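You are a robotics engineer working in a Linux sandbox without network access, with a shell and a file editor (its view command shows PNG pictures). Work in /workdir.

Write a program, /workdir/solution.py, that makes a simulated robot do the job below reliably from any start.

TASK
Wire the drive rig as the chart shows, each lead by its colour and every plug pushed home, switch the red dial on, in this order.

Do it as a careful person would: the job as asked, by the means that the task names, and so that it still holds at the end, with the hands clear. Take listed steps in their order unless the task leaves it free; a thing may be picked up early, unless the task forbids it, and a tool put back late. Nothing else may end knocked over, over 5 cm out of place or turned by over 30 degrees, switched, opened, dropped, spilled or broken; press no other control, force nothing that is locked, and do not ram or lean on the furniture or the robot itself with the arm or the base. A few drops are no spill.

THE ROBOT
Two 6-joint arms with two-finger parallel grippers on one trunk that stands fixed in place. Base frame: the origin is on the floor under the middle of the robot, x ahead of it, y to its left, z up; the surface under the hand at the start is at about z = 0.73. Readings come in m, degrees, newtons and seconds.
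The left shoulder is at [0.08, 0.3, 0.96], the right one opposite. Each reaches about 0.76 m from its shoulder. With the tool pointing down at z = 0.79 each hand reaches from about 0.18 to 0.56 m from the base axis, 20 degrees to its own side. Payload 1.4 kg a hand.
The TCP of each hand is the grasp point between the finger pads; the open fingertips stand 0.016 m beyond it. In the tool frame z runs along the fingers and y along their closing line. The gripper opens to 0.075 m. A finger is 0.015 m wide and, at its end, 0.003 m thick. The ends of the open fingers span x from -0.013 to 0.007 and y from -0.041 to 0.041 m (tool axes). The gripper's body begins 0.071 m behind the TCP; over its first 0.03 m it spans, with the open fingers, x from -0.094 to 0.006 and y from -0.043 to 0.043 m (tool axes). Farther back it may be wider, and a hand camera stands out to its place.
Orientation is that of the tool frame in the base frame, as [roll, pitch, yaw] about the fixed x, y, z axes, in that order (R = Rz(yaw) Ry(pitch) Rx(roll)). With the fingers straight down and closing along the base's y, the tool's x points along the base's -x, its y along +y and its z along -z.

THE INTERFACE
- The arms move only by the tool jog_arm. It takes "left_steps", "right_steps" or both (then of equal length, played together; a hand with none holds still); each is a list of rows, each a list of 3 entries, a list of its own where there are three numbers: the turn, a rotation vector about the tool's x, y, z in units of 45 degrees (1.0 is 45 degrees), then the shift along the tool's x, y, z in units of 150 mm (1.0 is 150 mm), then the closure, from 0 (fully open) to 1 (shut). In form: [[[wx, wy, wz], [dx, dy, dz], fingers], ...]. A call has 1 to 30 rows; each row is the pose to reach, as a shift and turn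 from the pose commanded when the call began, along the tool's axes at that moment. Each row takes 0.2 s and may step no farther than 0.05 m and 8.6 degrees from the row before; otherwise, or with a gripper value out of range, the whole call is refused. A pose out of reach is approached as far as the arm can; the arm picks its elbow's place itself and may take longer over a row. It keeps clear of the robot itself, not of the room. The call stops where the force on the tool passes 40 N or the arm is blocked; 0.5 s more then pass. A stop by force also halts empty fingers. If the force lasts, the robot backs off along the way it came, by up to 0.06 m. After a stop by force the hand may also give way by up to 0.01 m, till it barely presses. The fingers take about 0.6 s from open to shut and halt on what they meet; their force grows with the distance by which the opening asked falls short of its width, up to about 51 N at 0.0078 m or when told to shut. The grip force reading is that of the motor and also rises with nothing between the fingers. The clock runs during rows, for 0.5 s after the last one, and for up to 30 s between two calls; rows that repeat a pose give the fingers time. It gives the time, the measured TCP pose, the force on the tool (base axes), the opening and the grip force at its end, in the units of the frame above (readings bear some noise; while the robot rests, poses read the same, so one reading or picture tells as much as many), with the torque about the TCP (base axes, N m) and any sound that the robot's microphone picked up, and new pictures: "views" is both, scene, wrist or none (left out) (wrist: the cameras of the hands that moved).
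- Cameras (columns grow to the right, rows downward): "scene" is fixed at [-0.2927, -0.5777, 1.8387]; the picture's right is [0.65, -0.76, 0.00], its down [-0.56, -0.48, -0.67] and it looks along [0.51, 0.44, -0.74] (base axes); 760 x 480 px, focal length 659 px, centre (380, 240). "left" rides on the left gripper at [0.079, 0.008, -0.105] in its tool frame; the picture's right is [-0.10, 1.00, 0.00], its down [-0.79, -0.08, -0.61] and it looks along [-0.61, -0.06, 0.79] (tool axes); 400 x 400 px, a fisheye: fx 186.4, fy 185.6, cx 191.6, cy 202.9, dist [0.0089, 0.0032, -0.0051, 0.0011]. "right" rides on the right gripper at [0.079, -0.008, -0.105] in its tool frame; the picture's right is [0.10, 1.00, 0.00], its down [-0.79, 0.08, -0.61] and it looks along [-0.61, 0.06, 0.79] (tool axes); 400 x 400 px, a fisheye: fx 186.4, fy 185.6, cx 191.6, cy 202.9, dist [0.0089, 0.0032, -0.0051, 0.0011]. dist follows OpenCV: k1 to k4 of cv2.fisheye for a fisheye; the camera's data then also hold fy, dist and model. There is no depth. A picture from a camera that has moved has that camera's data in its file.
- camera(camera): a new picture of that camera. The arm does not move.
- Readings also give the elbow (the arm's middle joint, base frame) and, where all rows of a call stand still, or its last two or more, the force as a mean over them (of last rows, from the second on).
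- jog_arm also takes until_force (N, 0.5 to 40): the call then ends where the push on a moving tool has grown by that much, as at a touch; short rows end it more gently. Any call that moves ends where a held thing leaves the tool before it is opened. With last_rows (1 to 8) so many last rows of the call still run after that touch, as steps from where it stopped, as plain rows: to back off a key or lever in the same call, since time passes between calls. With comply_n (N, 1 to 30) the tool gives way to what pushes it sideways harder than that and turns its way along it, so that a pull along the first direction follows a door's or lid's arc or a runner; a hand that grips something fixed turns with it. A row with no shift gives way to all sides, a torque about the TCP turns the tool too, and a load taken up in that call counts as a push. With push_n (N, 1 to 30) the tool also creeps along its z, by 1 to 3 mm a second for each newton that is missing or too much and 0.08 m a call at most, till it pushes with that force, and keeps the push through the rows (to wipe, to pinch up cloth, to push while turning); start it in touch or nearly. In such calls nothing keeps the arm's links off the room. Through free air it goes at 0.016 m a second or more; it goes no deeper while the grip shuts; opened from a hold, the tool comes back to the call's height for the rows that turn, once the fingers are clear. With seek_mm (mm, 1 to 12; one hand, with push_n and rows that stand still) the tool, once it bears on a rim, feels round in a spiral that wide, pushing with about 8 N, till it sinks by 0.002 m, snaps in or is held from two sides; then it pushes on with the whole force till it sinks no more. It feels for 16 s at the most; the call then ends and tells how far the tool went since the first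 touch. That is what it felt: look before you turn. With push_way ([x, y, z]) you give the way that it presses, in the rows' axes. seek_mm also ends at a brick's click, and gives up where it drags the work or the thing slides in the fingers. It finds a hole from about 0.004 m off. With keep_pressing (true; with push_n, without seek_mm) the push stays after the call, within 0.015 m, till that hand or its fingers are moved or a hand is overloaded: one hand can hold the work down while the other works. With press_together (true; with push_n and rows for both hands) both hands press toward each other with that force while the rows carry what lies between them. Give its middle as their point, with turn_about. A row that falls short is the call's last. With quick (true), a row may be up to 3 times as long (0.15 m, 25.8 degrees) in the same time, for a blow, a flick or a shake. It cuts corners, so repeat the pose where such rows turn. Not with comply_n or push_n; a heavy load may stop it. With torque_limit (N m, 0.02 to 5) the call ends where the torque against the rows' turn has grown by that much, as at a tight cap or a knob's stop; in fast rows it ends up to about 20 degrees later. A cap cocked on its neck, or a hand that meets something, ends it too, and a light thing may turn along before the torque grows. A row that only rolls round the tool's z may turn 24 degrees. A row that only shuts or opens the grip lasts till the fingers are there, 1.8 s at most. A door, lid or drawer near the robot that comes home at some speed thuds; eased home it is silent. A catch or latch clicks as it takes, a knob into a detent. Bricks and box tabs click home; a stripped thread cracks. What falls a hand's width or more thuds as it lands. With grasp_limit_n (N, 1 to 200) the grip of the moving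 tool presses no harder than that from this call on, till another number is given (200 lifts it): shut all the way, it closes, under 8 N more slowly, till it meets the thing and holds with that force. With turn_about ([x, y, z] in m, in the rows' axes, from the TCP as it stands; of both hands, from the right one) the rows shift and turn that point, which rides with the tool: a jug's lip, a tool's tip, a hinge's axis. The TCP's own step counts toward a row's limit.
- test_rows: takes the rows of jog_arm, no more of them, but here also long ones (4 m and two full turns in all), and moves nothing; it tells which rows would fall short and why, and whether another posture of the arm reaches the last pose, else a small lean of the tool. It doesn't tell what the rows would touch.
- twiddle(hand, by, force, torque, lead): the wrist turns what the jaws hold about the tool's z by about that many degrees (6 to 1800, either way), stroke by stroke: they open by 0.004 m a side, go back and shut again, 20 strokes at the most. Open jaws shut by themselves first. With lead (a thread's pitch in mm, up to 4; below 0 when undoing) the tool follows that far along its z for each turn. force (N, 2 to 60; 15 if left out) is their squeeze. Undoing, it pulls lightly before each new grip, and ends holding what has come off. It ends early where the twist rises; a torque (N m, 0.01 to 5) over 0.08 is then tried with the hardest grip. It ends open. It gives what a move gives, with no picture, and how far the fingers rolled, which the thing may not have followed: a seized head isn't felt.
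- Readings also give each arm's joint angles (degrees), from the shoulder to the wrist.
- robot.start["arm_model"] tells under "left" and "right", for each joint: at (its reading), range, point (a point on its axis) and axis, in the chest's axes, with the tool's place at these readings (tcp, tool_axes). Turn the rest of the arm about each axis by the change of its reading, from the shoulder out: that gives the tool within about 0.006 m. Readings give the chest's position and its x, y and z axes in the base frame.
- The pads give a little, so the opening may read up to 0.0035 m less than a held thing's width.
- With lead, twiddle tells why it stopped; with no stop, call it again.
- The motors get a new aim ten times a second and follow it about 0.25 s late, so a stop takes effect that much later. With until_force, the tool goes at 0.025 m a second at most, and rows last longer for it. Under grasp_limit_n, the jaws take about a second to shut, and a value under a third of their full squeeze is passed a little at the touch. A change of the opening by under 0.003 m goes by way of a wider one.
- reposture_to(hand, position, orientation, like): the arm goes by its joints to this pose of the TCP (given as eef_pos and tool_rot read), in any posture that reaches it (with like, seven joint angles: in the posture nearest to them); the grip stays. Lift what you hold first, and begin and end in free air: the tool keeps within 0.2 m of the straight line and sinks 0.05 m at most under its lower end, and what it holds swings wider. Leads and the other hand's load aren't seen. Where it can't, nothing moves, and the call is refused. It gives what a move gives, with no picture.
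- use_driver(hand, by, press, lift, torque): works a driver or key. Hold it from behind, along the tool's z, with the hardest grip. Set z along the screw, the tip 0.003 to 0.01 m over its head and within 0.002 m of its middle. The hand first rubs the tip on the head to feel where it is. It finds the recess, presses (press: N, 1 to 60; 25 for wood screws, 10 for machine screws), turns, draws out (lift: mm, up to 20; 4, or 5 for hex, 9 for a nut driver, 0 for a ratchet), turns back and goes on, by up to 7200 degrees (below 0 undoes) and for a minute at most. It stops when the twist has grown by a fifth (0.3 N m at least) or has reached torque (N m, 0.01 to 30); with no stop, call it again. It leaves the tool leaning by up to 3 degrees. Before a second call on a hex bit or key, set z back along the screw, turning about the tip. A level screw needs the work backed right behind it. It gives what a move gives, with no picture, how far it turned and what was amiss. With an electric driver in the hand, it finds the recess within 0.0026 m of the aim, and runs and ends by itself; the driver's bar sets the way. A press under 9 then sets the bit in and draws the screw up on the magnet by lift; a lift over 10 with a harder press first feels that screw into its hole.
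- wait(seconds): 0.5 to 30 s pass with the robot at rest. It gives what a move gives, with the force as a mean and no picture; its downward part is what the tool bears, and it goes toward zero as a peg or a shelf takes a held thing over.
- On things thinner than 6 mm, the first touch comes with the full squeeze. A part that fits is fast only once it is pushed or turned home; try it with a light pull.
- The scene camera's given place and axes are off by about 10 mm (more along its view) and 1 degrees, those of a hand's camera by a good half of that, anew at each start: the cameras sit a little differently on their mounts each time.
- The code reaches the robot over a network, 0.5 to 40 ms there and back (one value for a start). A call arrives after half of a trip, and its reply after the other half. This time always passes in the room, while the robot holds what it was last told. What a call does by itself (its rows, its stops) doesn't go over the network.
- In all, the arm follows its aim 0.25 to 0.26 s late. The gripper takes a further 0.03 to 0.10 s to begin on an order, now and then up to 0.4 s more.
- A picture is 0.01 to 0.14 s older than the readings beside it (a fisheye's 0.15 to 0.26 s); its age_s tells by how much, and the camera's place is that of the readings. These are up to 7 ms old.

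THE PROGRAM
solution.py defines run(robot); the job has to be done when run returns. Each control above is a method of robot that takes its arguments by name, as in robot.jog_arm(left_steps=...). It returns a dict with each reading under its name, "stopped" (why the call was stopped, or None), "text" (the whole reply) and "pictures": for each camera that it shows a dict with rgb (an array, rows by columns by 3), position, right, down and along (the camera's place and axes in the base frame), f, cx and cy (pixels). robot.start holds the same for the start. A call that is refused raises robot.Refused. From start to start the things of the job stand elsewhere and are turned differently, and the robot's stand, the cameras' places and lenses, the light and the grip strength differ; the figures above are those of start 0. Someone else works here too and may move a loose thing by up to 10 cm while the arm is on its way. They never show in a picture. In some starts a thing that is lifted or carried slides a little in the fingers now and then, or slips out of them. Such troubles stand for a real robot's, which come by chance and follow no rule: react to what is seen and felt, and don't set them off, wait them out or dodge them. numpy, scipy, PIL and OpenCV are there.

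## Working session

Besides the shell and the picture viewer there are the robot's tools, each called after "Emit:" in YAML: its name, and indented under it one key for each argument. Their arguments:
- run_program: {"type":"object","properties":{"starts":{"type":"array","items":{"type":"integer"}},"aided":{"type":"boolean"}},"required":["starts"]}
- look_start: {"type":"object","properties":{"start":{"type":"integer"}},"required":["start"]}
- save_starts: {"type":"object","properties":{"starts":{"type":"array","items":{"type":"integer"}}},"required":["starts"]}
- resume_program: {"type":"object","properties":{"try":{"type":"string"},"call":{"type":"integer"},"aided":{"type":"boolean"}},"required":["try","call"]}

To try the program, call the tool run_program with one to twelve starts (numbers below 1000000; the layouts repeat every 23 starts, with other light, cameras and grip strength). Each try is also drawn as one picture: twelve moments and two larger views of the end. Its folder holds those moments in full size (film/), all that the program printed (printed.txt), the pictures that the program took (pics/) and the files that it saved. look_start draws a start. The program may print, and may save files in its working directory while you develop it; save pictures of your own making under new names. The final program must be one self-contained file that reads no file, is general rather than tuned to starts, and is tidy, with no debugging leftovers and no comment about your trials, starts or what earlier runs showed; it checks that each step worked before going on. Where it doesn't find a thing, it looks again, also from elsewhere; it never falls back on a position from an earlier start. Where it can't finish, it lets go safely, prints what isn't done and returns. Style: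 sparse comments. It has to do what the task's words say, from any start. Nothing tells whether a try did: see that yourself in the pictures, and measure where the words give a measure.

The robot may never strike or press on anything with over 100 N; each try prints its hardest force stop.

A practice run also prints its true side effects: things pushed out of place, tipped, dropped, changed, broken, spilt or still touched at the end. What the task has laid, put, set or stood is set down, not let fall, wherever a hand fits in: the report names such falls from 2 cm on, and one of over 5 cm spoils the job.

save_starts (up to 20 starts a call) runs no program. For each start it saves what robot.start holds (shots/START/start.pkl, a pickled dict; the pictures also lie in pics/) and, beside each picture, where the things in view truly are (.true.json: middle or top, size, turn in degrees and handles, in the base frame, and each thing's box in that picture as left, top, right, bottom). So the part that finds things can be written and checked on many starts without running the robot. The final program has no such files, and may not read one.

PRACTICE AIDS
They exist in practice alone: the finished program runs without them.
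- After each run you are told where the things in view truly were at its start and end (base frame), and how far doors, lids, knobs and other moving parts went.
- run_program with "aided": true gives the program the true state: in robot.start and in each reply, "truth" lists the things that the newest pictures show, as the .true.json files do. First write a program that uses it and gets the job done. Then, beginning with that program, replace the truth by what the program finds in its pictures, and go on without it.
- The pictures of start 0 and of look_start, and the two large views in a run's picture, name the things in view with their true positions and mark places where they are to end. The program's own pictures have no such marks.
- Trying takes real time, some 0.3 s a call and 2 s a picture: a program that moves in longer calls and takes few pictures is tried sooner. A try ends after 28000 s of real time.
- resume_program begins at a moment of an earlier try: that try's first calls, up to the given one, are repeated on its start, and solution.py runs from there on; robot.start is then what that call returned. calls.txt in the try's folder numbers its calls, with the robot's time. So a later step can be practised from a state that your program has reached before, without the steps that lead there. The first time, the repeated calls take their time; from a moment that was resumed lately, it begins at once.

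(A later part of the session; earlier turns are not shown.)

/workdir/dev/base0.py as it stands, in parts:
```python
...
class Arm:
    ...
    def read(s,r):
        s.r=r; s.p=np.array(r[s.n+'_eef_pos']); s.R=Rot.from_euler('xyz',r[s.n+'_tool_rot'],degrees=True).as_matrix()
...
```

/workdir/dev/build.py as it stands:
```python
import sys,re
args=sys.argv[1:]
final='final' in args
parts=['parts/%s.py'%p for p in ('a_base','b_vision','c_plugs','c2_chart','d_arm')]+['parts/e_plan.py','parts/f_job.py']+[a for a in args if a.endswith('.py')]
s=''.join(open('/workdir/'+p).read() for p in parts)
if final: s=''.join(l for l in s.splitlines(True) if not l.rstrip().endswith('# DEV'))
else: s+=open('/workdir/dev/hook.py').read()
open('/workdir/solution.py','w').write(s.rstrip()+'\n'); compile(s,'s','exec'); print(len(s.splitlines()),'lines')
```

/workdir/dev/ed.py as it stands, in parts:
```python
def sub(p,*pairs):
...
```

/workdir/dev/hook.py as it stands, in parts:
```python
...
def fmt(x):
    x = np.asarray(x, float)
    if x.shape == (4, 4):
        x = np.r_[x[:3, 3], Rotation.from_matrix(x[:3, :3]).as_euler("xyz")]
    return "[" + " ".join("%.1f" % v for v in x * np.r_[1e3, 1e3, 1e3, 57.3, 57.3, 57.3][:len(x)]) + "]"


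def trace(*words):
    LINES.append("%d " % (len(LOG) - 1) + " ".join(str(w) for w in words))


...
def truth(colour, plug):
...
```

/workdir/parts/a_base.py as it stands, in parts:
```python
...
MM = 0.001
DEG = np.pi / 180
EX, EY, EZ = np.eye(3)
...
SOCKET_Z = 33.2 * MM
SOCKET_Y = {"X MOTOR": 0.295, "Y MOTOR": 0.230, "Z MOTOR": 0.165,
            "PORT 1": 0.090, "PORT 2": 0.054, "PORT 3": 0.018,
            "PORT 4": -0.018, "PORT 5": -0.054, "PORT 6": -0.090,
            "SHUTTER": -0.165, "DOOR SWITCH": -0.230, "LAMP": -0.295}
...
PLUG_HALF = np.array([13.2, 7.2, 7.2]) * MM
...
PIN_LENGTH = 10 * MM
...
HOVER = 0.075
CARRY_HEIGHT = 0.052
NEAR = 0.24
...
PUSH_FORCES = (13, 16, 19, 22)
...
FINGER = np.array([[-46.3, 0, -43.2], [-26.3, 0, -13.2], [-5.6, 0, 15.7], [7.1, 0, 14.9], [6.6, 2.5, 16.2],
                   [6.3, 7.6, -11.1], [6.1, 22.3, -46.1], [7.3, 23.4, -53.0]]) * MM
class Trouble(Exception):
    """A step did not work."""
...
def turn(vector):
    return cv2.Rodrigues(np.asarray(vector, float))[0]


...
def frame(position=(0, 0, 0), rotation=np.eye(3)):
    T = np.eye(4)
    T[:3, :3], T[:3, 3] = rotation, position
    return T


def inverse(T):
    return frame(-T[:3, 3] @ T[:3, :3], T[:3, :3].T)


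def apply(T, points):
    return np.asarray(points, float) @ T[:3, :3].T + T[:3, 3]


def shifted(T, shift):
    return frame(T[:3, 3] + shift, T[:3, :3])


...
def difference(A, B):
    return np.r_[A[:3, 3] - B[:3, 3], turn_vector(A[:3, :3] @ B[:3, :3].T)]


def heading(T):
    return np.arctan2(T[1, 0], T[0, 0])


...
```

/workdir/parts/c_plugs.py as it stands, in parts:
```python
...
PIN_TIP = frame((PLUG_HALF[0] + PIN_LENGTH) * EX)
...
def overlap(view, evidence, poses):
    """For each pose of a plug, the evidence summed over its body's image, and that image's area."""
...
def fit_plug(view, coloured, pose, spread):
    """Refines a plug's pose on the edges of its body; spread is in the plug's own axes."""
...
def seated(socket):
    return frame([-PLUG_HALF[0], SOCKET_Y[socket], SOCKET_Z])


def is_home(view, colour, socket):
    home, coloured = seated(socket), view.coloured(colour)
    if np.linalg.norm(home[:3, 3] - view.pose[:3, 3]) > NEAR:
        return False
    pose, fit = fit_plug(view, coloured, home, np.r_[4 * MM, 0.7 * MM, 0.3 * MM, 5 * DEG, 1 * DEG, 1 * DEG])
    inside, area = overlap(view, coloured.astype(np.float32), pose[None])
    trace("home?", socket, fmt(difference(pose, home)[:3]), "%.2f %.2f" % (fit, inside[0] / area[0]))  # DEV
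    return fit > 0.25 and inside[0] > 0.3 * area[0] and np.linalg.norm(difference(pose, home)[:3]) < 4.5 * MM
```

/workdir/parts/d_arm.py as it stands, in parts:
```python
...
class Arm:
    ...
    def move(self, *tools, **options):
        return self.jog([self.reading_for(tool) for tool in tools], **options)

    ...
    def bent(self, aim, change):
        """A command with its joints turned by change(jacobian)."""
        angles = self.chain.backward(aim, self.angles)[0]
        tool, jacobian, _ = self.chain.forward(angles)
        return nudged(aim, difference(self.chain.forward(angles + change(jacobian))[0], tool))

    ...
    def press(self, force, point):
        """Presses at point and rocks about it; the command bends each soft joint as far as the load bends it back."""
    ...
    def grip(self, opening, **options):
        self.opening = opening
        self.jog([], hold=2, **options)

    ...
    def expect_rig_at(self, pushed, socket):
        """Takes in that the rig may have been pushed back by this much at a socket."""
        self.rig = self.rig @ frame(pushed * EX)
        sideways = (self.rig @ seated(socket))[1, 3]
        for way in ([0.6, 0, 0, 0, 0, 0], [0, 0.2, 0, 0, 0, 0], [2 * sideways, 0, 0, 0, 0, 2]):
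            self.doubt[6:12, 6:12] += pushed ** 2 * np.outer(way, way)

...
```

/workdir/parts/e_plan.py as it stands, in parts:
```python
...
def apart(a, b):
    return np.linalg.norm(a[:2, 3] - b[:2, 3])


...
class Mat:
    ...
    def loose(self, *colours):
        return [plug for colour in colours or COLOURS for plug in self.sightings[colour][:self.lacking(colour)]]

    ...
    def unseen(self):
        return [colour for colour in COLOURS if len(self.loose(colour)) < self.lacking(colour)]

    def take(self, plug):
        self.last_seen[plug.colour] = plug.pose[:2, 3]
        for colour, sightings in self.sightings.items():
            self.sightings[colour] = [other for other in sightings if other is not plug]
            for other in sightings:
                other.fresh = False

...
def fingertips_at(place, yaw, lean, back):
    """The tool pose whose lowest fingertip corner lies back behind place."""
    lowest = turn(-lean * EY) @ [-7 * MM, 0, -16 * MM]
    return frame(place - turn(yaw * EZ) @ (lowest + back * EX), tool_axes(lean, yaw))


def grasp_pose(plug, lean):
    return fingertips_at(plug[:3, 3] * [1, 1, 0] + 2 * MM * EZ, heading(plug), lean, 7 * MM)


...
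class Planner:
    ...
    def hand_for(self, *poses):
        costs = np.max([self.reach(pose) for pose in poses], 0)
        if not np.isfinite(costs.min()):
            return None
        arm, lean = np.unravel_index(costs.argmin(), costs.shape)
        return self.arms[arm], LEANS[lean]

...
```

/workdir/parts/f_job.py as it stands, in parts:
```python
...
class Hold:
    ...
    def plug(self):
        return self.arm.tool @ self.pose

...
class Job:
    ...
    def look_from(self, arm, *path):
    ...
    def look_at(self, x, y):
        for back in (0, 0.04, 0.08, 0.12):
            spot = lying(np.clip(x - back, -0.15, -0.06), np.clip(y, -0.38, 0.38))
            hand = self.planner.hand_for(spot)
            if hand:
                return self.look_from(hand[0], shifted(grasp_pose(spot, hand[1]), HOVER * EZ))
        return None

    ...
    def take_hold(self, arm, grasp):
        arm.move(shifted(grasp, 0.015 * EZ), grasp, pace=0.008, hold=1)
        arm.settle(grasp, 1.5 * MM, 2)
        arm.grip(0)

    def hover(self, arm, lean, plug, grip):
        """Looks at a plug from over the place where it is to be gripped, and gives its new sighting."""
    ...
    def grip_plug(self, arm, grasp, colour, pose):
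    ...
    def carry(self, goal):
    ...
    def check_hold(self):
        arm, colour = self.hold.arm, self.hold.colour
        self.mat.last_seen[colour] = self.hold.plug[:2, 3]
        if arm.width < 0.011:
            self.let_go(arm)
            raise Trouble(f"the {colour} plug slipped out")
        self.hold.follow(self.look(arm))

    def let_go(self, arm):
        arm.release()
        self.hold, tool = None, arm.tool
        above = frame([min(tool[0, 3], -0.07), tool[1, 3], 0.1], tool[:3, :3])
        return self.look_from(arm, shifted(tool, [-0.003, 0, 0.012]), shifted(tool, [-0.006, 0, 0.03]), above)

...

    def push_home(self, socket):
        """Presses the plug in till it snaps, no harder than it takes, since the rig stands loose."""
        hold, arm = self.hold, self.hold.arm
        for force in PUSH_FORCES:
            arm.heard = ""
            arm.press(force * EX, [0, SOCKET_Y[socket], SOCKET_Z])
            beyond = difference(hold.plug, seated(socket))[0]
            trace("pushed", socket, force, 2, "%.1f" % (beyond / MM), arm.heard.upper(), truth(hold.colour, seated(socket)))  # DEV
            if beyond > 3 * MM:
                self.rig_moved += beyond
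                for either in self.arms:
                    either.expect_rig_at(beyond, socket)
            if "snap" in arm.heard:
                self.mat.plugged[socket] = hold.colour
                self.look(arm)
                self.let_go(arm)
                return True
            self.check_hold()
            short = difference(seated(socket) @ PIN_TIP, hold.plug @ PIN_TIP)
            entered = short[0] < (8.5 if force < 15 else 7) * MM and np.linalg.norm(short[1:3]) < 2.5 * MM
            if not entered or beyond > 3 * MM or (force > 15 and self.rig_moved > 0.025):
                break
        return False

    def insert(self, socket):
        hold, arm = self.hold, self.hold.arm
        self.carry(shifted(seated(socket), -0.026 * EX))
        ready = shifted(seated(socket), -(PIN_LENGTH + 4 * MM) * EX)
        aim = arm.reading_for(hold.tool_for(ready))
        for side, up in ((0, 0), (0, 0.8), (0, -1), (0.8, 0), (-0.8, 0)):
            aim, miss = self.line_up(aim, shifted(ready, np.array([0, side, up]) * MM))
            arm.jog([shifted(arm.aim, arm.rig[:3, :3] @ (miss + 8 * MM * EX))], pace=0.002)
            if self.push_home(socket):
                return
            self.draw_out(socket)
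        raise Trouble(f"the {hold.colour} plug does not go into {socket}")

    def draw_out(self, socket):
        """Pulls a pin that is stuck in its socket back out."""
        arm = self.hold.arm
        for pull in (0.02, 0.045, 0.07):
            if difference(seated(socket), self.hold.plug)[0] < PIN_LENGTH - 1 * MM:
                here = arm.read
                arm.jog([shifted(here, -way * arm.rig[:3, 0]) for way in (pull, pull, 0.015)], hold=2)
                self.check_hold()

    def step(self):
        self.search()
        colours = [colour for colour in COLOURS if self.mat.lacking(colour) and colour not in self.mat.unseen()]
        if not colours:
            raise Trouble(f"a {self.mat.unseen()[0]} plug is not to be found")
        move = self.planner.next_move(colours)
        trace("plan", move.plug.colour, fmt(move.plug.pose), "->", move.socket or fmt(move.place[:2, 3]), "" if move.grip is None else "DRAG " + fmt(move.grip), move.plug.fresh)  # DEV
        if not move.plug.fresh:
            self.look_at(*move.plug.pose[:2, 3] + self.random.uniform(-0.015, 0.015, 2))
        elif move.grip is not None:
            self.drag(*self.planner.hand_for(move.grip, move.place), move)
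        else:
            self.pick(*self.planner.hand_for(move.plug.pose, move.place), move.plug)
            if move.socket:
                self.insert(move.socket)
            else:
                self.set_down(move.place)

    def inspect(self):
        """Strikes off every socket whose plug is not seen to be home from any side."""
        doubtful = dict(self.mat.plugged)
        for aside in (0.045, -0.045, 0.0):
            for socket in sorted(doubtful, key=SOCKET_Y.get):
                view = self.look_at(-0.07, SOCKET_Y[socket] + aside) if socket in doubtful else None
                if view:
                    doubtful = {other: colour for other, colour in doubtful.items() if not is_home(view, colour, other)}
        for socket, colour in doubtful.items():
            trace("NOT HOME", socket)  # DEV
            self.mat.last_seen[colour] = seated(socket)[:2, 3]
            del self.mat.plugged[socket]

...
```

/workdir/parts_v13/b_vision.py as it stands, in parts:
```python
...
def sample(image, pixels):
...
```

View /workdir/v/a.png

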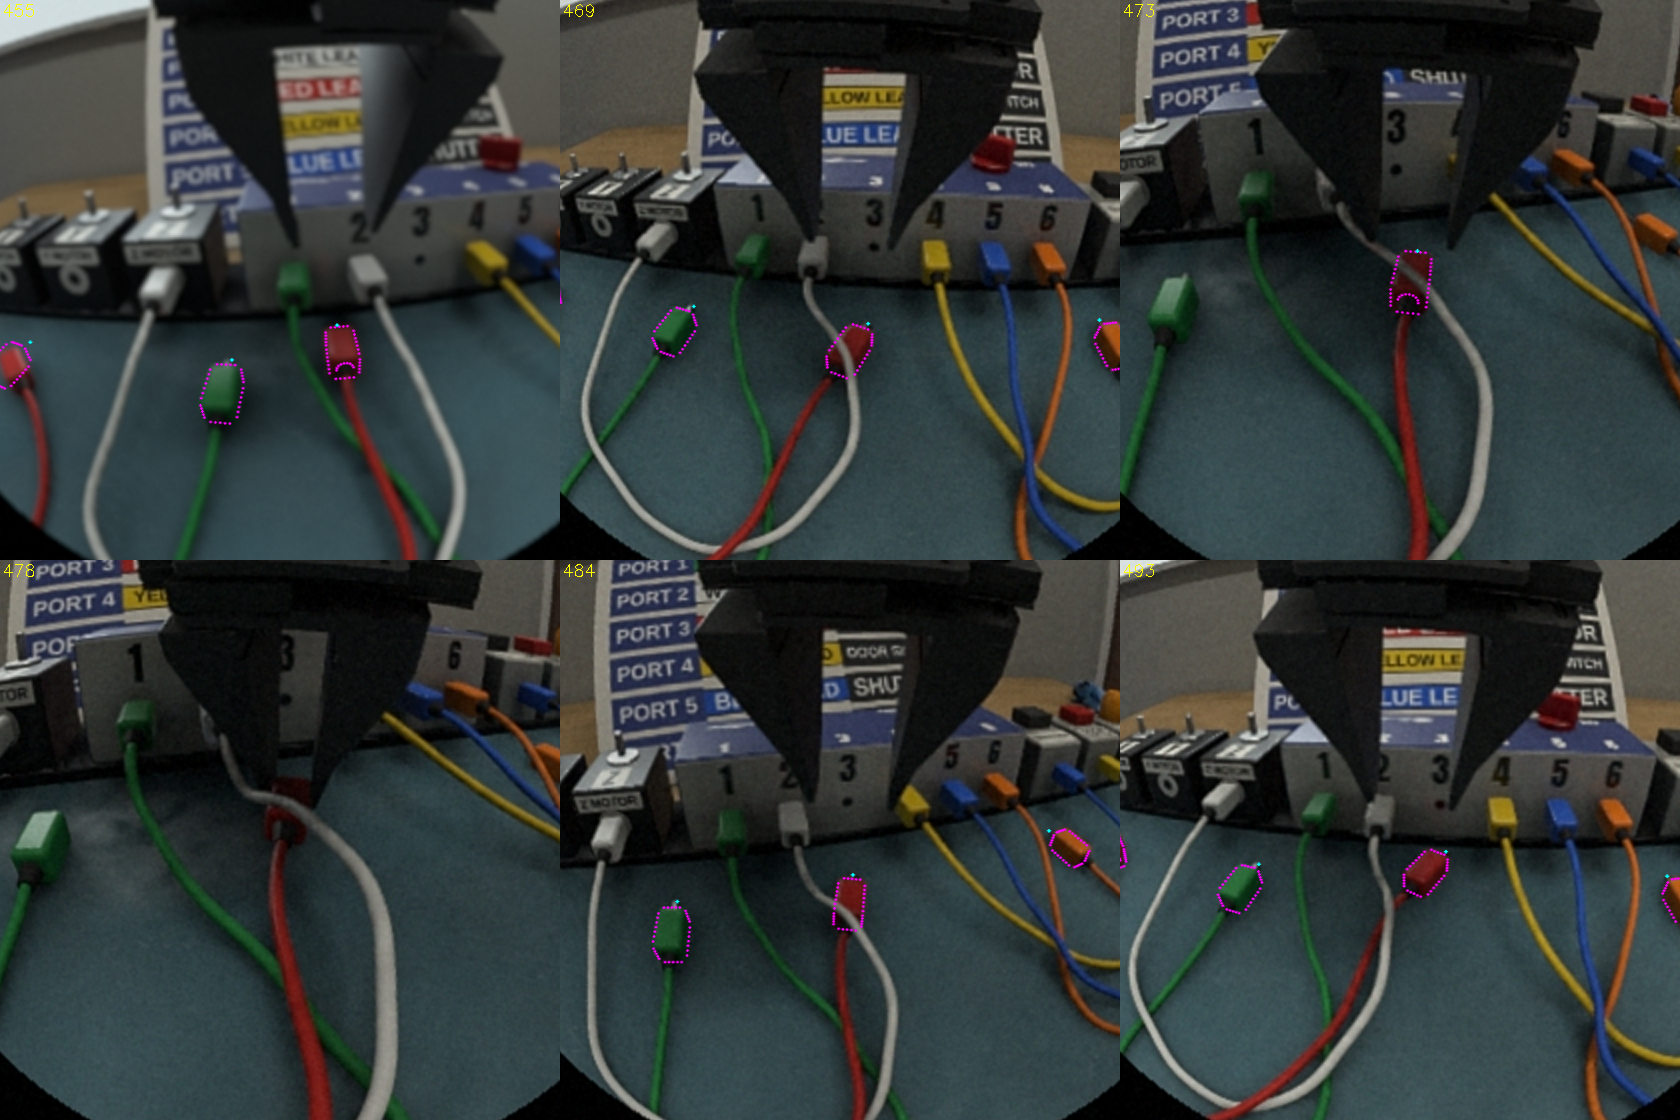

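```bash
cd /workdir; cp -r parts parts_v17; cd dev; cat ed.py; cat > e1.py <<'E'
from ed import sub
sub('a_base','''[7.3, 23.4, -53.0]]) * MM
''','''[7.3, 23.4, -53.0]]) * MM
# The fingers' far edge, which faces the socket wall.
FINGER_FRONT = np.array([[-32, 0, -14], [-13, 0, 16]]) * MM
''')
sub('d_arm','''    def press(self, force, point):
        """Presses at point and rocks about it; the command bends each soft joint as far as the load bends it back."""
''','''    def press(self, aim, force, point):
        """Presses at point and rocks about it; each soft joint is bent off aim as far as the load bends it back."""
''','self.bent(self.aim @ pivot','self.bent(aim @ pivot')
sub('e_plan','np.array([27, 36, 16]) * DEG, np.array([0, 0.3, 0.4])','np.array([31, 37, 20]) * DEG, np.array([0, 0.3, 1.2])',
 'heading(plug), lean, 7 * MM)','heading(plug), lean, 8.5 * MM)',
 'front = np.interp(z, FINGER[:3, 2], FINGER[:3, 0])','front = np.polyval(np.polyfit(FINGER_FRONT[:, 2], FINGER_FRONT[:, 0], 1), z)')
sub('f_job','''    def tool_for(self, plug):''','''    @property
    def stands_out(self):
        """Whether the plug can come home before the fingers meet the wall."""
        return apply(inverse(self.pose), FINGER_FRONT)[:, 0].max() < PLUG_HALF[0] - 1 * MM

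    def tool_for(self, plug):''',
'''        self.look_from(arm, shifted(grasp_pose(grip, lean), HOVER * EZ))
''','''        self.look_from(arm, shifted(grasp_pose(grip, lean), HOVER * EZ))
        if self.blind_looks > 2:
            raise Trouble("the rig is not where it was")
''',
('''        """Draws a plug along the mat to where''','''    def carry(self, goal):'''),
'''        """Draws a plug out along the mat and brings it to where it can be picked up."""
        self.mat.take(self.hover(arm, lean, move.plug, move.grip))
        self.take_hold(arm, grasp_pose(move.grip, lean))
        trace("drag grip", arm.width)  # DEV
        if 0.001 < arm.width < 0.018:
            path = [move.grip, shifted(move.grip, min(move.place[0, 3] - move.grip[0, 3], 0) * EX)]
            if abs(move.place[1, 3] - move.grip[1, 3]) > 0.03:
                path += [shifted(path[1], 0.03 * EZ), shifted(move.place, 0.03 * EZ)]
            arm.move(*[grasp_pose(pose, lean, pose[2, 3]) for pose in path + [move.place]], pace=0.01, hold=1)
        else:
            self.mat.snags.append(move.grip)
        self.let_go(arm)

''',
'arm.press(force * EX, [0, SOCKET_Y[socket], SOCKET_Z])','arm.press(arm.aim, force * EX, [0, SOCKET_Y[socket], SOCKET_Z])',
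'''        hold, arm = self.hold, self.hold.arm
        self.carry(shifted(seated(socket), -0.026 * EX))''','''        hold, arm = self.hold, self.hold.arm
        if not hold.stands_out:
            raise Trouble(f"the {hold.colour} plug sits too deep between the fingers")
        self.carry(shifted(seated(socket), -0.026 * EX))''',
'            self.draw_out(socket)\n','            self.draw_out(socket, shifted(aim, -5 * MM * arm.rig[:3, 0]))\n',
('    def draw_out(self, socket):','    def step(self):'),
'''    def draw_out(self, socket, aim):
        """Rocks a pin that is stuck in its socket back out."""
        for force in (3, 7, 11):
            if difference(seated(socket), self.hold.plug)[0] < PIN_LENGTH - 1 * MM:
                self.hold.arm.press(aim, -force * EX, [0, SOCKET_Y[socket], SOCKET_Z])
                trace("drawn", force, fmt(self.hold.plug))  # DEV
                self.check_hold()

''',
'if self.blind_looks > 5:','if self.blind_looks > 2:')
E
python e1.py; grep -n "def carry\|def step\|def drag\|def draw_out" ../parts/f_job.py
```

```text
def sub(p,*pairs):
    p='/workdir/parts/'+p+'.py'; s=open(p).read()
    for a,b in zip(pairs[::2],pairs[1::2]):
        if isinstance(a,tuple):
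            i=s.index(a[0]); j=s.index(a[1],i); s=s[:i]+b+s[j:]
        else:
            assert s.count(a)==1,(p,a,s.count(a)); s=s.replace(a,b)
    open(p,'w').write(s)
187:    def drag(self, arm, lean, move):
201:    def carry(self, goal):
301:    def draw_out(self, socket, aim):
309:    def step(self):
```

```bash
cd /workdir/dev; cat > e2.py <<'E'
from ed import sub
sub('e_plan','''def grasp_pose(plug, lean):
    return fingertips_at(plug[:3, 3] * [1, 1, 0] + 2 * MM * EZ,''','''def grasp_pose(plug, lean, height=2 * MM):
    return fingertips_at(plug[:3, 3] * [1, 1, 0] + height * EZ,''')
s=open('/workdir/parts/c_plugs.py').read()
s=s[:s.index('def is_home')]+'''def plug_in(view, colour, socket, out=0.0):
    """The pose of a plug that sticks in a socket, about that far out, or None."""
    guess, coloured = shifted(seated(socket), -out * EX), view.coloured(colour)
    if np.linalg.norm(guess[:3, 3] - view.pose[:3, 3]) > NEAR:
        return None
    pose, fit = fit_plug(view, coloured, guess, np.r_[4 * MM, 0.7 * MM, 0.3 * MM, 5 * DEG, 1 * DEG, 1 * DEG])
    inside, area = overlap(view, coloured.astype(np.float32), pose[None])
    trace("home?", socket, fmt(difference(pose, seated(socket))[:3]), "%.2f %.2f" % (fit, inside[0] / area[0]))  # DEV
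    return pose if fit > 0.25 and inside[0] > 0.3 * area[0] and apart(pose, guess) < 4 * MM else None


'''
open('/workdir/parts/c_plugs.py','w').write(s)
sub('f_job',('    def push_home(self, socket):','    def insert(self'),
'''    def push_home(self, socket):
        """Presses the plug in till it snaps, no harder than it takes, since the rig stands loose."""
        hold, arm, aim = self.hold, self.hold.arm, self.hold.arm.aim
        arm.heard = ""
        for force in PUSH_FORCES:
            arm.press(aim, force * EX, [0, SOCKET_Y[socket], SOCKET_Z])
            beyond = difference(hold.plug, seated(socket))[0]
            trace("pushed", socket, force, 2, "%.1f" % (beyond / MM), arm.heard.upper(), truth(hold.colour, seated(socket)))  # DEV
            if beyond > 3 * MM:
                self.rig_moved += beyond
                for either in self.arms:
                    either.expect_rig_at(beyond, socket)
            self.check_hold()
            short = difference(seated(socket) @ PIN_TIP, hold.plug @ PIN_TIP)
            entered = short[0] < (8.5 if force < 15 else 7) * MM and np.linalg.norm(short[1:3]) < 2.5 * MM
            if "snap" in arm.heard or not entered or beyond > 3 * MM or (force > 15 and self.rig_moved > 0.025):
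                break
        if "snap" in arm.heard or (entered and short[0] < 1.2 * MM):
            self.mat.plugged[socket] = hold.colour
            self.let_go(arm)
            return True
        self.draw_out(socket, shifted(aim, -0.013 * arm.rig[:3, 0]))
        return False

    def draw_out(self, socket, aim):
        """Rocks a pin that is stuck in its socket back out."""
        hold = self.hold
        for force in (3, 7, 11):
            if difference(seated(socket), hold.plug)[0] > PIN_LENGTH - 1 * MM:
                return
            hold.arm.press(aim, -force * EX, [0, SOCKET_Y[socket], SOCKET_Z])
            trace("drawn", force, fmt(hold.plug))  # DEV
            self.check_hold()
        if difference(seated(socket), hold.plug)[0] < PIN_LENGTH - 1 * MM:
            self.let_go(hold.arm)
            raise Trouble(f"the {hold.colour} plug is stuck in {socket}")

''',
('            self.draw_out(socket, shifted(aim, -5','    def step(self):'),
'''        raise Trouble(f"the {hold.colour} plug does not go into {socket}")

    def reseat(self, colour):
        """Looks for a missing plug in its lead's sockets, and pushes it home if it sticks there."""
        for socket, aside in itertools.product(self.planner.sockets[colour], (0.045, -0.045)):
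            view = socket not in self.mat.plugged and self.look_at(-0.07, SOCKET_Y[socket] + aside)
            for pose in [plug_in(view, colour, socket, out * MM) for out in (2, 7)] if view else []:
                if pose is not None and self.planner.hand_for(pose):
                    arm, lean = self.planner.hand_for(pose)
                    pose = frame(pose[:3, 3])
                    grasp = grasp_pose(pose, lean, SOCKET_Z - 5 * MM)
                    self.look_from(arm, shifted(grasp, [-0.02, 0, 0.05]), shifted(grasp, [-0.008, 0, 0.022]))
                    self.grip_plug(arm, grasp, colour, pose)
                    self.push_home(socket)
                    return
        raise Trouble(f"a {colour} plug is not to be found")

''',
'''            raise Trouble(f"a {self.mat.unseen()[0]} plug is not to be found")
''','''            self.reseat(self.mat.unseen()[0])
            return
''',
'''                if view:
                    doubtful = {other: colour for other, colour in doubtful.items() if not is_home(view, colour, other)}
''','''                for other, colour in list(doubtful.items()) if view else []:
                    if plug_in(view, colour, other) is not None:
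                        del doubtful[other]
''')
E
python e2.py; cat > x4.py <<'E'


# injected faults
import random as _random
_R = _random.Random()
_carry, _push, _init = Job.carry, Job.push_home, Job.__init__


def init(self, robot):
    _init(self, robot)
    _R.seed(str(robot.start["left_eef_pos"]))
    self.drops, self.half = set(_R.sample(range(22), 4)), dict(zip(_R.sample(range(12), 2), "ab"))
    self.carries = self.pushes = 0


def carry(self, goal):
    self.carries += 1
    if self.carries - 1 in self.drops:
        arm, here = self.hold.arm, self.hold.plug
        share = _R.random()
        at = frame([-0.07 + 0.03 * _R.random() ** 2, here[1, 3] + share * (goal[1, 3] - here[1, 3]), CARRY_HEIGHT], turn((1 - share) * heading(here) * EZ))
        arm.move(self.hold.tool_for(shifted(here, 0.045 * EZ)), self.hold.tool_for(at))
        arm.grip(0.024); arm.grip(0)
        trace("TROUBLE injected drop", self.hold.colour, fmt(at))
        self.check_hold()
    _carry(self, goal)


def push_home(self, socket):
    self.pushes += 1
    kind = self.half.get(self.pushes - 1)
    if kind:
        arm = self.hold.arm
        aim = arm.aim
        arm.heard = ""
        arm.press(aim, 4 * EX, [0, SOCKET_Y[socket], SOCKET_Z])
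        self.check_hold()
        trace("TROUBLE injected half", kind, socket, fmt(self.hold.plug), arm.heard)
        if kind == "a":
            self.let_go(arm)
            raise Trouble("left")
        self.draw_out(socket, shifted(aim, -0.013 * arm.rig[:3, 0]))
        return False
    return _push(self, socket)


Job.__init__, Job.carry, Job.push_home = init, carry, push_home
E
cat summ.py; cd ..; python dev/build.py
```

```text
# summ.py RUN [p]: one block per start
import sys,glob,re,numpy as np
for d in sorted(glob.glob('/workdir/runs/%03d_*'%int(sys.argv[1]))):
    T=[l.split() for l in open(d+'/trace.txt') if l.strip()]; T=[w for w in T if len(w)>1]
    k=lambda key:[w for w in T if w[1]==key]
    q=np.array([float(w[-1]) for w in k('locate')]); H=[(np.linalg.norm([float(v.strip('[]')) for v in w[-5:-2]]),float(w[-2]),float(w[-1])) for w in k('home?')]
    print('==',d.split('/')[-1],'calls',T[-1][0],'moves',len(k('gripped')),'glides',len(k('miss')),'q0',(q==0).sum(),'qlow',((q>0)&(q<.68)).sum(),'slid',[w[0]+':'+w[w.index('rise')+1] for w in k('hold') if 'SLID' in w],'search',len(k('search')),'chart',k('chart')[-1][-2:] if k('chart') else None,'dial',[w[2] for w in k('dial') if w[2]!='grip'],'home?',len(H))
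    P={}
    for w in k('pushed'):
        m=re.match(r'\d+ pushed (PORT \d|\D+) (\d+) (\d+) (\S+) ?(\w*)',' '.join(w)); P.setdefault(m[1],[]).append((m[2]+'w'*(m[3]!='0'),m[4],m[5].startswith('SNAP')))
    print('  ',' '.join('%s:%s%s%s'%(s[-1] if 'PORT' in s else s[0],v[-1][0],'(%d)'%len(v)*(len(v)>1),'[+%s]'%max(float(x[1]) for x in v)*(max(float(x[1]) for x in v)>3)) for s,v in P.items()))
    n=0
    for w in T:
        l=' '.join(w)
        if 'None | head' in l or n>14: continue
        if w[1] in('TROUBLE','NOT','bad','drag','Traceback') or ('DRAG' in w and w[-1]=='True') or (w[1]=='REPLY' and not l.endswith(('None | heard: snap','None | heard: click'))): print('    ',l[:170]); n+=1
    if 'p' in sys.argv:
        o=[]
        for w in k('plan'):
            if w[-1]=='True':
                l=' '.join(w); p=re.findall(r'\[(.*?)\]',l); a=p[0].split(); to=l.split('-> ')[1]
                o.append('%s(%.0f,%.0f,%.0f)>%s%s'%(w[2][0],float(a[0]),float(a[1]),float(a[5]),'%.0f'%float(p[1].split()[1]) if to[0]=='[' else 'P'+to[5] if 'PORT' in to else to[0],'!'*('DRAG' in w)))
        print('   ',' '.join(o))
1649 lines
```

```bash
cd /workdir/dev; cat > e3.py <<'E'
from ed import sub
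sub('f_job',('''            self.check_hold()
            short = difference(seated(socket) @ PIN_TIP''','    def draw_out'),
'''            home = "snap" in arm.heard
            if home:
                break
            self.check_hold()
            short = difference(seated(socket) @ PIN_TIP, hold.plug @ PIN_TIP)
            entered = short[0] < (8.5 if force < 15 else 7) * MM and np.linalg.norm(short[1:3]) < 2.5 * MM
            home = entered and short[0] < 1.2 * MM
            if not entered or beyond > 3 * MM or (force > 15 and self.rig_moved > 0.025):
                break
        if home:
            self.mat.plugged[socket] = hold.colour
            self.let_go(arm)
        else:
            self.draw_out(socket, shifted(aim, -0.013 * arm.rig[:3, 0]))
        return home

''')
E
python e3.py; cd ..; python dev/build.py
```

```text
1653 lines
```

Emit:
run_program:
  starts: [24,25,26,29,30,33,37,39]
  aided: true

```text
start 24: the program ran to its end; ended at 711 s after 510 calls; force stops 0; side effects: none; picture: runs/018_start24/film.png
truly, at the start (base frame, m): green lead middle [0.312, 0.123, 0.741]; green plug middle [0.421, 0.154, 0.745], turned 89.0 degrees; green plug middle [0.42, 0.09, 0.745], turned 89.0 degrees; red lead middle [0.315, 0.391, 0.741]; red plug middle [0.424, 0.422, 0.745], turned 89.0 degrees; red plug middle [0.423, 0.358, 0.745], turned 89.0 degrees; white lead middle [0.31, -0.145, 0.741]; white plug middle [0.418, -0.114, 0.745], turned 89.0 degrees; white plug middle [0.418, -0.178, 0.745], turned 89.0 degrees; blue lead middle [0.308, -0.279, 0.741]; blue plug middle [0.417, -0.248, 0.745], turned 89.0 degrees; blue plug middle [0.416, -0.312, 0.745], turned 89.0 degrees; yellow lead middle [0.314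, 0.257, 0.741]; yellow plug middle [0.422, 0.288, 0.745], turned 89.0 degrees; yellow plug middle [0.422, 0.224, 0.745], turned 89.0 degrees; orange lead middle [0.311, -0.011, 0.741]
truly, at the end (base frame, m): green lead middle [0.373, 0.231, 0.755]; green plug middle [0.469, 0.349, 0.771], turned 90.0 degrees; green plug middle [0.467, 0.144, 0.771], turned 90.0 degrees; red lead middle [0.37, 0.189, 0.756]; red plug middle [0.469, 0.284, 0.771], turned 90.0 degrees; red plug middle [0.467, 0.073, 0.772], turned 89.0 degrees; white lead middle [0.362, 0.172, 0.752]; white plug middle [0.468, 0.219, 0.771], turned 90.0 degrees; white plug middle [0.467, 0.108, 0.771], turned 89.0 degrees; blue lead middle [0.36, -0.068, 0.754]; blue plug middle [0.466, 0.0, 0.771], turned 90.0 degrees; blue plug middle [0.465, -0.111, 0.771], turned 89.0 degrees; yellow lead middle [0.367, -0.074, 0.753]; yellow plug middle [0.466, 0.036, 0.772], turned 90.0 degrees; yellow plug middle [0.464, -0.175, 0.771], turned 89.0 degrees; orange lead middle [0.367, -0.124, 0.754]
All leads are plugged in and the dial is on.
calls 511 real 955 cpu 81

start 25: the program ran to its end; ended at 714 s after 506 calls; force stops 0; side effects: none; picture: runs/018_start25/film.png
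truly, at the start (base frame, m): green lead middle [0.305, 0.006, 0.741]; green plug middle [0.412, 0.04, 0.745], turned 91.0 degrees; green plug middle [0.414, -0.024, 0.745], turned 91.0 degrees; red lead middle [0.299, 0.274, 0.741]; red plug middle [0.407, 0.308, 0.745], turned 91.0 degrees; red plug middle [0.408, 0.244, 0.745], turned 91.0 degrees; white lead middle [0.31, -0.262, 0.741]; white plug middle [0.418, -0.228, 0.745], turned 91.0 degrees; white plug middle [0.419, -0.292, 0.745], turned 91.0 degrees; blue lead middle [0.313, -0.396, 0.741]; blue plug middle [0.421, -0.362, 0.745], turned 91.0 degrees; blue plug middle [0.422, -0.426, 0.745], turned 91.0 degrees; yellow lead middle [0.302, 0.14, 0.741]; yellow plug middle [0.41, 0.174, 0.745], turned 91.0 degrees; yellow plug middle [0.411, 0.11, 0.745], turned 91.0 degrees; orange lead middle [0.307, -0.128, 0.741]
truly, at the end (base frame, m): green lead middle [0.361, 0.116, 0.755]; green plug middle [0.455, 0.237, 0.771], turned 91.0 degrees; green plug middle [0.459, 0.032, 0.771], turned 91.0 degrees; red lead middle [0.36, 0.074, 0.756]; red plug middle [0.456, 0.172, 0.771], turned 92.0 degrees; red plug middle [0.46, -0.039, 0.771], turned 89.0 degrees; white lead middle [0.352, 0.057, 0.752]; white plug middle [0.457, 0.107, 0.771], turned 92.0 degrees; white plug middle [0.46, -0.004, 0.771], turned 91.0 degrees; blue lead middle [0.357, -0.181, 0.753]; blue plug middle [0.462, -0.112, 0.771], turned 93.0 degrees; blue plug middle [0.464, -0.223, 0.771], turned 91.0 degrees; yellow lead middle [0.365, -0.188, 0.752]; yellow plug middle [0.461, -0.076, 0.771], turned 92.0 degrees; yellow plug middle [0.465, -0.288, 0.771], turned 90.0 degrees; orange lead middle [0.365, -0.249, 0.754]
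All leads are plugged in and the dial is on.
calls 507 real 1017 cpu 81

start 26: the program ran to its end; ended at 676 s after 479 calls; force stops 0; side effects: none; picture: runs/018_start26/film.png
truly, at the start (base frame, m): green lead middle [0.309, 0.013, 0.741]; green plug middle [0.417, 0.047, 0.745], turned 91.0 degrees; green plug middle [0.418, -0.017, 0.745], turned 91.0 degrees; red lead middle [0.305, 0.281, 0.741]; red plug middle [0.413, 0.315, 0.745], turned 91.0 degrees; red plug middle [0.414, 0.251, 0.745], turned 91.0 degrees; white lead middle [0.314, -0.255, 0.741]; white plug middle [0.422, -0.221, 0.745], turned 91.0 degrees; white plug middle [0.423, -0.285, 0.745], turned 91.0 degrees; blue lead middle [0.316, -0.389, 0.741]; blue plug middle [0.424, -0.355, 0.745], turned 91.0 degrees; blue plug middle [0.425, -0.419, 0.745], turned 91.0 degrees; yellow lead middle [0.307, 0.147, 0.741]; yellow plug middle [0.415, 0.181, 0.745], turned 91.0 degrees; yellow plug middle [0.416, 0.117, 0.745], turned 91.0 degrees; orange lead middle [0.312, -0.121, 0.741]
truly, at the end (base frame, m): green lead middle [0.366, 0.122, 0.754]; green plug middle [0.46, 0.244, 0.771], turned 92.0 degrees; green plug middle [0.464, 0.039, 0.771], turned 91.0 degrees; red lead middle [0.365, 0.079, 0.756]; red plug middle [0.461, 0.178, 0.771], turned 94.0 degrees; red plug middle [0.465, -0.033, 0.771], turned 90.0 degrees; white lead middle [0.357, 0.064, 0.752]; white plug middle [0.462, 0.114, 0.771], turned 91.0 degrees; white plug middle [0.464, 0.003, 0.771], turned 91.0 degrees; blue lead middle [0.362, -0.174, 0.753]; blue plug middle [0.466, -0.105, 0.771], turned 92.0 degrees; blue plug middle [0.468, -0.216, 0.771], turned 91.0 degrees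; yellow lead middle [0.369, -0.18, 0.752]; yellow plug middle [0.465, -0.07, 0.771], turned 92.0 degrees; yellow plug middle [0.469, -0.281, 0.771], turned 90.0 degrees; orange lead middle [0.369, -0.241, 0.755]
All leads are plugged in and the dial is on.
calls 480 real 940 cpu 81

start 29: the program ran to its end; ended at 642 s after 460 calls; force stops 0; side effects: none; picture: runs/018_start29/film.png
truly, at the start (base frame, m): green lead middle [0.316, -0.083, 0.741]; green plug middle [0.425, -0.051, 0.745], turned 90.0 degrees; green plug middle [0.425, -0.115, 0.745], turned 90.0 degrees; red lead middle [0.316, 0.185, 0.741]; red plug middle [0.425, 0.217, 0.745], turned 90.0 degrees; red plug middle [0.425, 0.153, 0.745], turned 90.0 degrees; white lead middle [0.316, -0.351, 0.741]; white plug middle [0.425, -0.319, 0.745], turned 90.0 degrees; white plug middle [0.425, -0.383, 0.745], turned 90.0 degrees; blue lead middle [0.316, -0.485, 0.741]; blue plug middle [0.425, -0.453, 0.745], turned 90.0 degrees; blue plug middle [0.425, -0.517, 0.745], turned 90.0 degrees; yellow lead middle [0.316, 0.051, 0.741]; yellow plug middle [0.425, 0.083, 0.745], turned 90.0 degrees; yellow plug middle [0.425, 0.019, 0.745], turned 90.0 degrees; orange lead middle [0.316, -0.217, 0.741]
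truly, at the end (base frame, m): green lead middle [0.375, 0.025, 0.755]; green plug middle [0.471, 0.145, 0.771], turned 90.0 degrees; green plug middle [0.471, -0.06, 0.771], turned 90.0 degrees; red lead middle [0.373, -0.016, 0.756]; red plug middle [0.471, 0.08, 0.771], turned 91.0 degrees; red plug middle [0.471, -0.132, 0.771], turned 89.0 degrees; white lead middle [0.365, -0.033, 0.752]; white plug middle [0.471, 0.015, 0.771], turned 90.0 degrees; white plug middle [0.471, -0.096, 0.771], turned 90.0 degrees; blue lead middle [0.366, -0.274, 0.753]; blue plug middle [0.471, -0.204, 0.771], turned 91.0 degrees; blue plug middle [0.47, -0.315, 0.771], turned 90.0 degrees; yellow lead middle [0.372, -0.28, 0.753]; yellow plug middle [0.471, -0.169, 0.771], turned 91.0 degrees; yellow plug middle [0.471, -0.38, 0.771], turned 89.0 degrees; orange lead middle [0.373, -0.331, 0.754]
All leads are plugged in and the dial is on.
calls 461 real 870 cpu 82

start 30: the program ran to its end; ended at 626 s after 449 calls; force stops 0; side effects: none; picture: runs/018_start30/film.png
truly, at the start (base frame, m): green lead middle [0.31, -0.031, 0.741]; green plug middle [0.419, 0.0, 0.745], turned 89.0 degrees; green plug middle [0.418, -0.064, 0.745], turned 89.0 degrees; red lead middle [0.313, 0.237, 0.741]; red plug middle [0.422, 0.268, 0.745], turned 89.0 degrees; red plug middle [0.421, 0.204, 0.745], turned 89.0 degrees; white lead middle [0.308, -0.299, 0.741]; white plug middle [0.416, -0.268, 0.745], turned 89.0 degrees; white plug middle [0.416, -0.332, 0.745], turned 89.0 degrees; blue lead middle [0.306, -0.433, 0.741]; blue plug middle [0.415, -0.402, 0.745], turned 89.0 degrees; blue plug middle [0.414, -0.466, 0.745], turned 89.0 degrees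; yellow lead middle [0.312, 0.103, 0.741]; yellow plug middle [0.421, 0.134, 0.745], turned 89.0 degrees; yellow plug middle [0.42, 0.07, 0.745], turned 89.0 degrees; orange lead middle [0.309, -0.165, 0.741]
truly, at the end (base frame, m): green lead middle [0.371, 0.077, 0.755]; green plug middle [0.468, 0.196, 0.772], turned 89.0 degrees; green plug middle [0.465, -0.01, 0.771], turned 90.0 degrees; red lead middle [0.368, 0.035, 0.756]; red plug middle [0.467, 0.13, 0.771], turned 90.0 degrees; red plug middle [0.464, -0.081, 0.771], turned 88.0 degrees; white lead middle [0.36, 0.019, 0.752]; white plug middle [0.466, 0.065, 0.771], turned 90.0 degrees; white plug middle [0.465, -0.045, 0.771], turned 89.0 degrees; blue lead middle [0.357, -0.218, 0.753]; blue plug middle [0.464, -0.154, 0.771], turned 90.0 degrees; blue plug middle [0.462, -0.264, 0.771], turned 89.0 degrees; yellow lead middle [0.364, -0.226, 0.752]; yellow plug middle [0.464, -0.118, 0.771], turned 91.0 degrees; yellow plug middle [0.462, -0.329, 0.771], turned 88.0 degrees; orange lead middle [0.363, -0.287, 0.755]
All leads are plugged in and the dial is on.
calls 450 real 849 cpu 78

start 33: the program ran to its end; ended at 681 s after 494 calls; force stops 0; side effects: none; picture: runs/018_start33/film.png
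truly, at the start (base frame, m): green lead middle [0.351, 0.014, 0.741]; green plug middle [0.459, 0.047, 0.745], turned 91.0 degrees; green plug middle [0.46, -0.017, 0.745], turned 91.0 degrees; red lead middle [0.348, 0.282, 0.741]; red plug middle [0.456, 0.315, 0.745], turned 91.0 degrees; red plug middle [0.457, 0.251, 0.745], turned 91.0 degrees; white lead middle [0.354, -0.254, 0.741]; white plug middle [0.462, -0.221, 0.745], turned 91.0 degrees; white plug middle [0.462, -0.285, 0.745], turned 91.0 degrees; blue lead middle [0.355, -0.388, 0.741]; blue plug middle [0.463, -0.355, 0.745], turned 91.0 degrees; blue plug middle [0.464, -0.419, 0.745], turned 91.0 degrees; yellow lead middle [0.349, 0.148, 0.741]; yellow plug middle [0.457, 0.181, 0.745], turned 91.0 degrees; yellow plug middle [0.458, 0.117, 0.745], turned 91.0 degrees; orange lead middle [0.352, -0.12, 0.741]
truly, at the end (base frame, m): green lead middle [0.409, 0.123, 0.755]; green plug middle [0.503, 0.243, 0.772], turned 91.0 degrees; green plug middle [0.505, 0.038, 0.771], turned 91.0 degrees; red lead middle [0.407, 0.081, 0.756]; red plug middle [0.504, 0.178, 0.771], turned 91.0 degrees; red plug middle [0.506, -0.033, 0.771], turned 90.0 degrees; white lead middle [0.399, 0.064, 0.752]; white plug middle [0.504, 0.113, 0.771], turned 91.0 degrees; white plug middle [0.506, 0.002, 0.771], turned 90.0 degrees; blue lead middle [0.402, -0.172, 0.753]; blue plug middle [0.507, -0.106, 0.771], turned 91.0 degrees; blue plug middle [0.508, -0.217, 0.771], turned 90.0 degrees; yellow lead middle [0.409, -0.179, 0.752]; yellow plug middle [0.506, -0.07, 0.771], turned 91.0 degrees; yellow plug middle [0.509, -0.281, 0.771], turned 89.0 degrees; orange lead middle [0.409, -0.242, 0.755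]
All leads are plugged in and the dial is on.
calls 495 real 953 cpu 81

start 37: the program ran to its end; ended at 704 s after 495 calls; force stops 0; side effects: none; picture: runs/018_start37/film.png
truly, at the start (base frame, m): green lead middle [0.371, -0.044, 0.741]; green plug middle [0.479, -0.011, 0.745], turned 90.0 degrees; green plug middle [0.479, -0.075, 0.745], turned 90.0 degrees; red lead middle [0.369, 0.224, 0.741]; red plug middle [0.477, 0.257, 0.745], turned 90.0 degrees; red plug middle [0.478, 0.193, 0.745], turned 90.0 degrees; white lead middle [0.372, -0.312, 0.741]; white plug middle [0.48, -0.279, 0.745], turned 90.0 degrees; white plug middle [0.481, -0.343, 0.745], turned 90.0 degrees; blue lead middle [0.373, -0.446, 0.741]; blue plug middle [0.481, -0.413, 0.745], turned 90.0 degrees; blue plug middle [0.481, -0.477, 0.745], turned 90.0 degrees; yellow lead middle [0.37, 0.09, 0.741]; yellow plug middle [0.478, 0.123, 0.745], turned 90.0 degrees; yellow plug middle [0.478, 0.059, 0.745], turned 90.0 degrees; orange lead middle [0.371, -0.178, 0.741]
truly, at the end (base frame, m): green lead middle [0.429, 0.065, 0.755]; green plug middle [0.524, 0.185, 0.772], turned 91.0 degrees; green plug middle [0.525, -0.02, 0.771], turned 91.0 degrees; red lead middle [0.427, 0.023, 0.756]; red plug middle [0.524, 0.12, 0.771], turned 91.0 degrees; red plug middle [0.526, -0.092, 0.772], turned 90.0 degrees; white lead middle [0.419, 0.006, 0.752]; white plug middle [0.525, 0.055, 0.771], turned 91.0 degrees; white plug middle [0.525, -0.056, 0.771], turned 90.0 degrees; blue lead middle [0.421, -0.231, 0.753]; blue plug middle [0.526, -0.164, 0.771], turned 91.0 degrees; blue plug middle [0.527, -0.275, 0.771], turned 90.0 degrees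; yellow lead middle [0.428, -0.237, 0.752]; yellow plug middle [0.526, -0.129, 0.771], turned 91.0 degrees; yellow plug middle [0.527, -0.34, 0.771], turned 89.0 degrees; orange lead middle [0.427, -0.299, 0.755]
All leads are plugged in and the dial is on.
calls 496 real 964 cpu 80

start 39: the program ran to its end; ended at 669 s after 474 calls; force stops 0; side effects: none; picture: runs/018_start39/film.png
truly, at the start (base frame, m): green lead middle [0.366, 0.017, 0.741]; green plug middle [0.475, 0.049, 0.745], turned 90.0 degrees; green plug middle [0.475, -0.015, 0.745], turned 90.0 degrees; red lead middle [0.366, 0.285, 0.741]; red plug middle [0.475, 0.317, 0.745], turned 90.0 degrees; red plug middle [0.475, 0.253, 0.745], turned 90.0 degrees; white lead middle [0.366, -0.251, 0.741]; white plug middle [0.475, -0.219, 0.745], turned 90.0 degrees; white plug middle [0.475, -0.283, 0.745], turned 90.0 degrees; blue lead middle [0.366, -0.385, 0.741]; blue plug middle [0.475, -0.353, 0.745], turned 90.0 degrees; blue plug middle [0.475, -0.417, 0.745], turned 90.0 degrees; yellow lead middle [0.366, 0.151, 0.741]; yellow plug middle [0.475, 0.183, 0.745], turned 90.0 degrees; yellow plug middle [0.475, 0.119, 0.745], turned 90.0 degrees; orange lead middle [0.366, -0.117, 0.741]
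truly, at the end (base frame, m): green lead middle [0.425, 0.125, 0.755]; green plug middle [0.521, 0.245, 0.772], turned 91.0 degrees; green plug middle [0.521, 0.04, 0.771], turned 90.0 degrees; red lead middle [0.423, 0.084, 0.756]; red plug middle [0.521, 0.18, 0.771], turned 90.0 degrees; red plug middle [0.521, -0.032, 0.772], turned 89.0 degrees; white lead middle [0.415, 0.067, 0.752]; white plug middle [0.521, 0.115, 0.771], turned 90.0 degrees; white plug middle [0.521, 0.004, 0.771], turned 90.0 degrees; blue lead middle [0.415, -0.171, 0.753]; blue plug middle [0.521, -0.104, 0.771], turned 91.0 degrees; blue plug middle [0.521, -0.215, 0.771], turned 89.0 degrees; yellow lead middle [0.422, -0.177, 0.752]; yellow plug middle [0.521, -0.068, 0.771], turned 91.0 degrees; yellow plug middle [0.521, -0.28, 0.771], turned 90.0 degrees; orange lead middle [0.421, -0.238, 0.755]
All leads are plugged in and the dial is on.
calls 475 real 911 cpu 79
```

```bash
cd /workdir/dev; python summ.py 18 | cut -c1-200; cd ../runs; grep -h "home?" 018_*/trace.txt | sed 's/.*\[//; s/\]//' | awk '{n++; s+=$1; q+=$1*$1; if($1<m)m=$1; if($1>M)M=$1} END{print "home x",n,s/n,sqrt(q/n-(s/n)^2),m,M}';  grep -h "pushed" 018_*/trace.txt | sed 's/.* 13 2 //' | awk '{n++; s+=$1; q+=$1*$1; if($1<m)m=$1; if($1>M)M=$1} END{print "beyond",n,s/n,sqrt(q/n-(s/n)^2),m,M}'; grep -h "gripped" 018_*/trace.txt | sed 's/.*held \[//; s/\].*//' | awk '{l=int(-$5/6+0.5)*6; n[l]++; b=(7-$1)*cos($5/57.3)+(16-$3)*sin($5/57.3); s[l]+=b; q[l]+=b*b; if(!(l in m)||b<m[l])m[l]=b; if(b>M[l])M[l]=b} END{for(l in n) print l,n[l],s[l]/n[l],sqrt(q[l]/n[l]-(s[l]/n[l])^2),m[l],M[l]}'
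```

```text
== 018_start24 calls 509 moves 21 glides 39 q0 1 qlow 1 slid ['226:0.0', '367:-1.0', '414:2.4'] search 3 chart ['1.47', '2.33'] dial ['48.0', '-31.5', '-45.0'] home? 12
   6:13w 1:13w Z:13w 2:13w D:13w 4:13w 5:13w S:13w 3:13w Y:13w L:13w X:13w
     199 TROUBLE the yellow plug is not where it was
== 018_start25 calls 505 moves 21 glides 43 q0 0 qlow 1 slid ['370:1.8', '416:2.0'] search 4 chart ['1.45', '2.39'] dial ['43.5', '-46.5'] home? 12
   6:13w 1:13w Z:13w 2:13w D:13w 4:13w 5:13w S:13w 3:13w Y:13w L:13w X:13w
== 018_start26 calls 478 moves 20 glides 43 q0 0 qlow 0 slid ['399:2.2'] search 2 chart ['1.40', '2.45'] dial ['45.0', '-45.0'] home? 12
   6:13w 1:13w Z:13w 2:13w 4:13w D:13w 5:13w S:13w 3:13w Y:13w L:13w X:13w
== 018_start29 calls 459 moves 20 glides 28 q0 0 qlow 6 slid [] search 4 chart ['1.37', '1.65'] dial ['45.0', '-45.0'] home? 12
   6:13w 1:13w Z:13w 2:13w 4:13w D:13w 5:13w S:13w 3:13w Y:13w L:13w X:13w
== 018_start30 calls 448 moves 20 glides 25 q0 1 qlow 2 slid [] search 4 chart ['1.41', '2.47'] dial ['46.5', '-46.5'] home? 12
   6:13w 1:13w Z:13w 2:13w 4:13w D:13w 5:13w S:13w 3:13w Y:13w L:13w X:13w
== 018_start33 calls 493 moves 21 glides 41 q0 1 qlow 0 slid [] search 4 chart ['1.42', '2.30'] dial ['43.5', '-46.5'] home? 12
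   6:13w 1:13w Z:13w 2:13w D:13w 4:13w 5:13w S:13w 3:13w Y:13w X:13w L:13w
== 018_start37 calls 494 moves 20 glides 45 q0 0 qlow 0 slid ['430:0.8'] search 4 chart ['1.47', '2.43'] dial ['46.5', '-45.0'] home? 12
   6:13w 1:13w Z:13w 2:13w 4:13w D:13w 5:13w S:13w(2) 3:13w Y:13w X:13w L:13w
== 018_start39 calls 473 moves 20 glides 37 q0 0 qlow 0 slid [] search 4 chart ['1.46', '2.58'] dial ['42.0', '-45.0'] home? 12
   6:13w 1:13w Z:13w 2:13w 4:13w D:13w 5:13w S:13w 3:13w Y:13w X:13w L:13w
home x 96 -0.772917 0.65407 -3.2 0.4
beyond 97 -0.681443 1.35702 -11.0 1.5
30 161 8.34721 0.734685 6.50506 10.0683
36 2 8.78428 0.0257522 8.75852 8.81003
```

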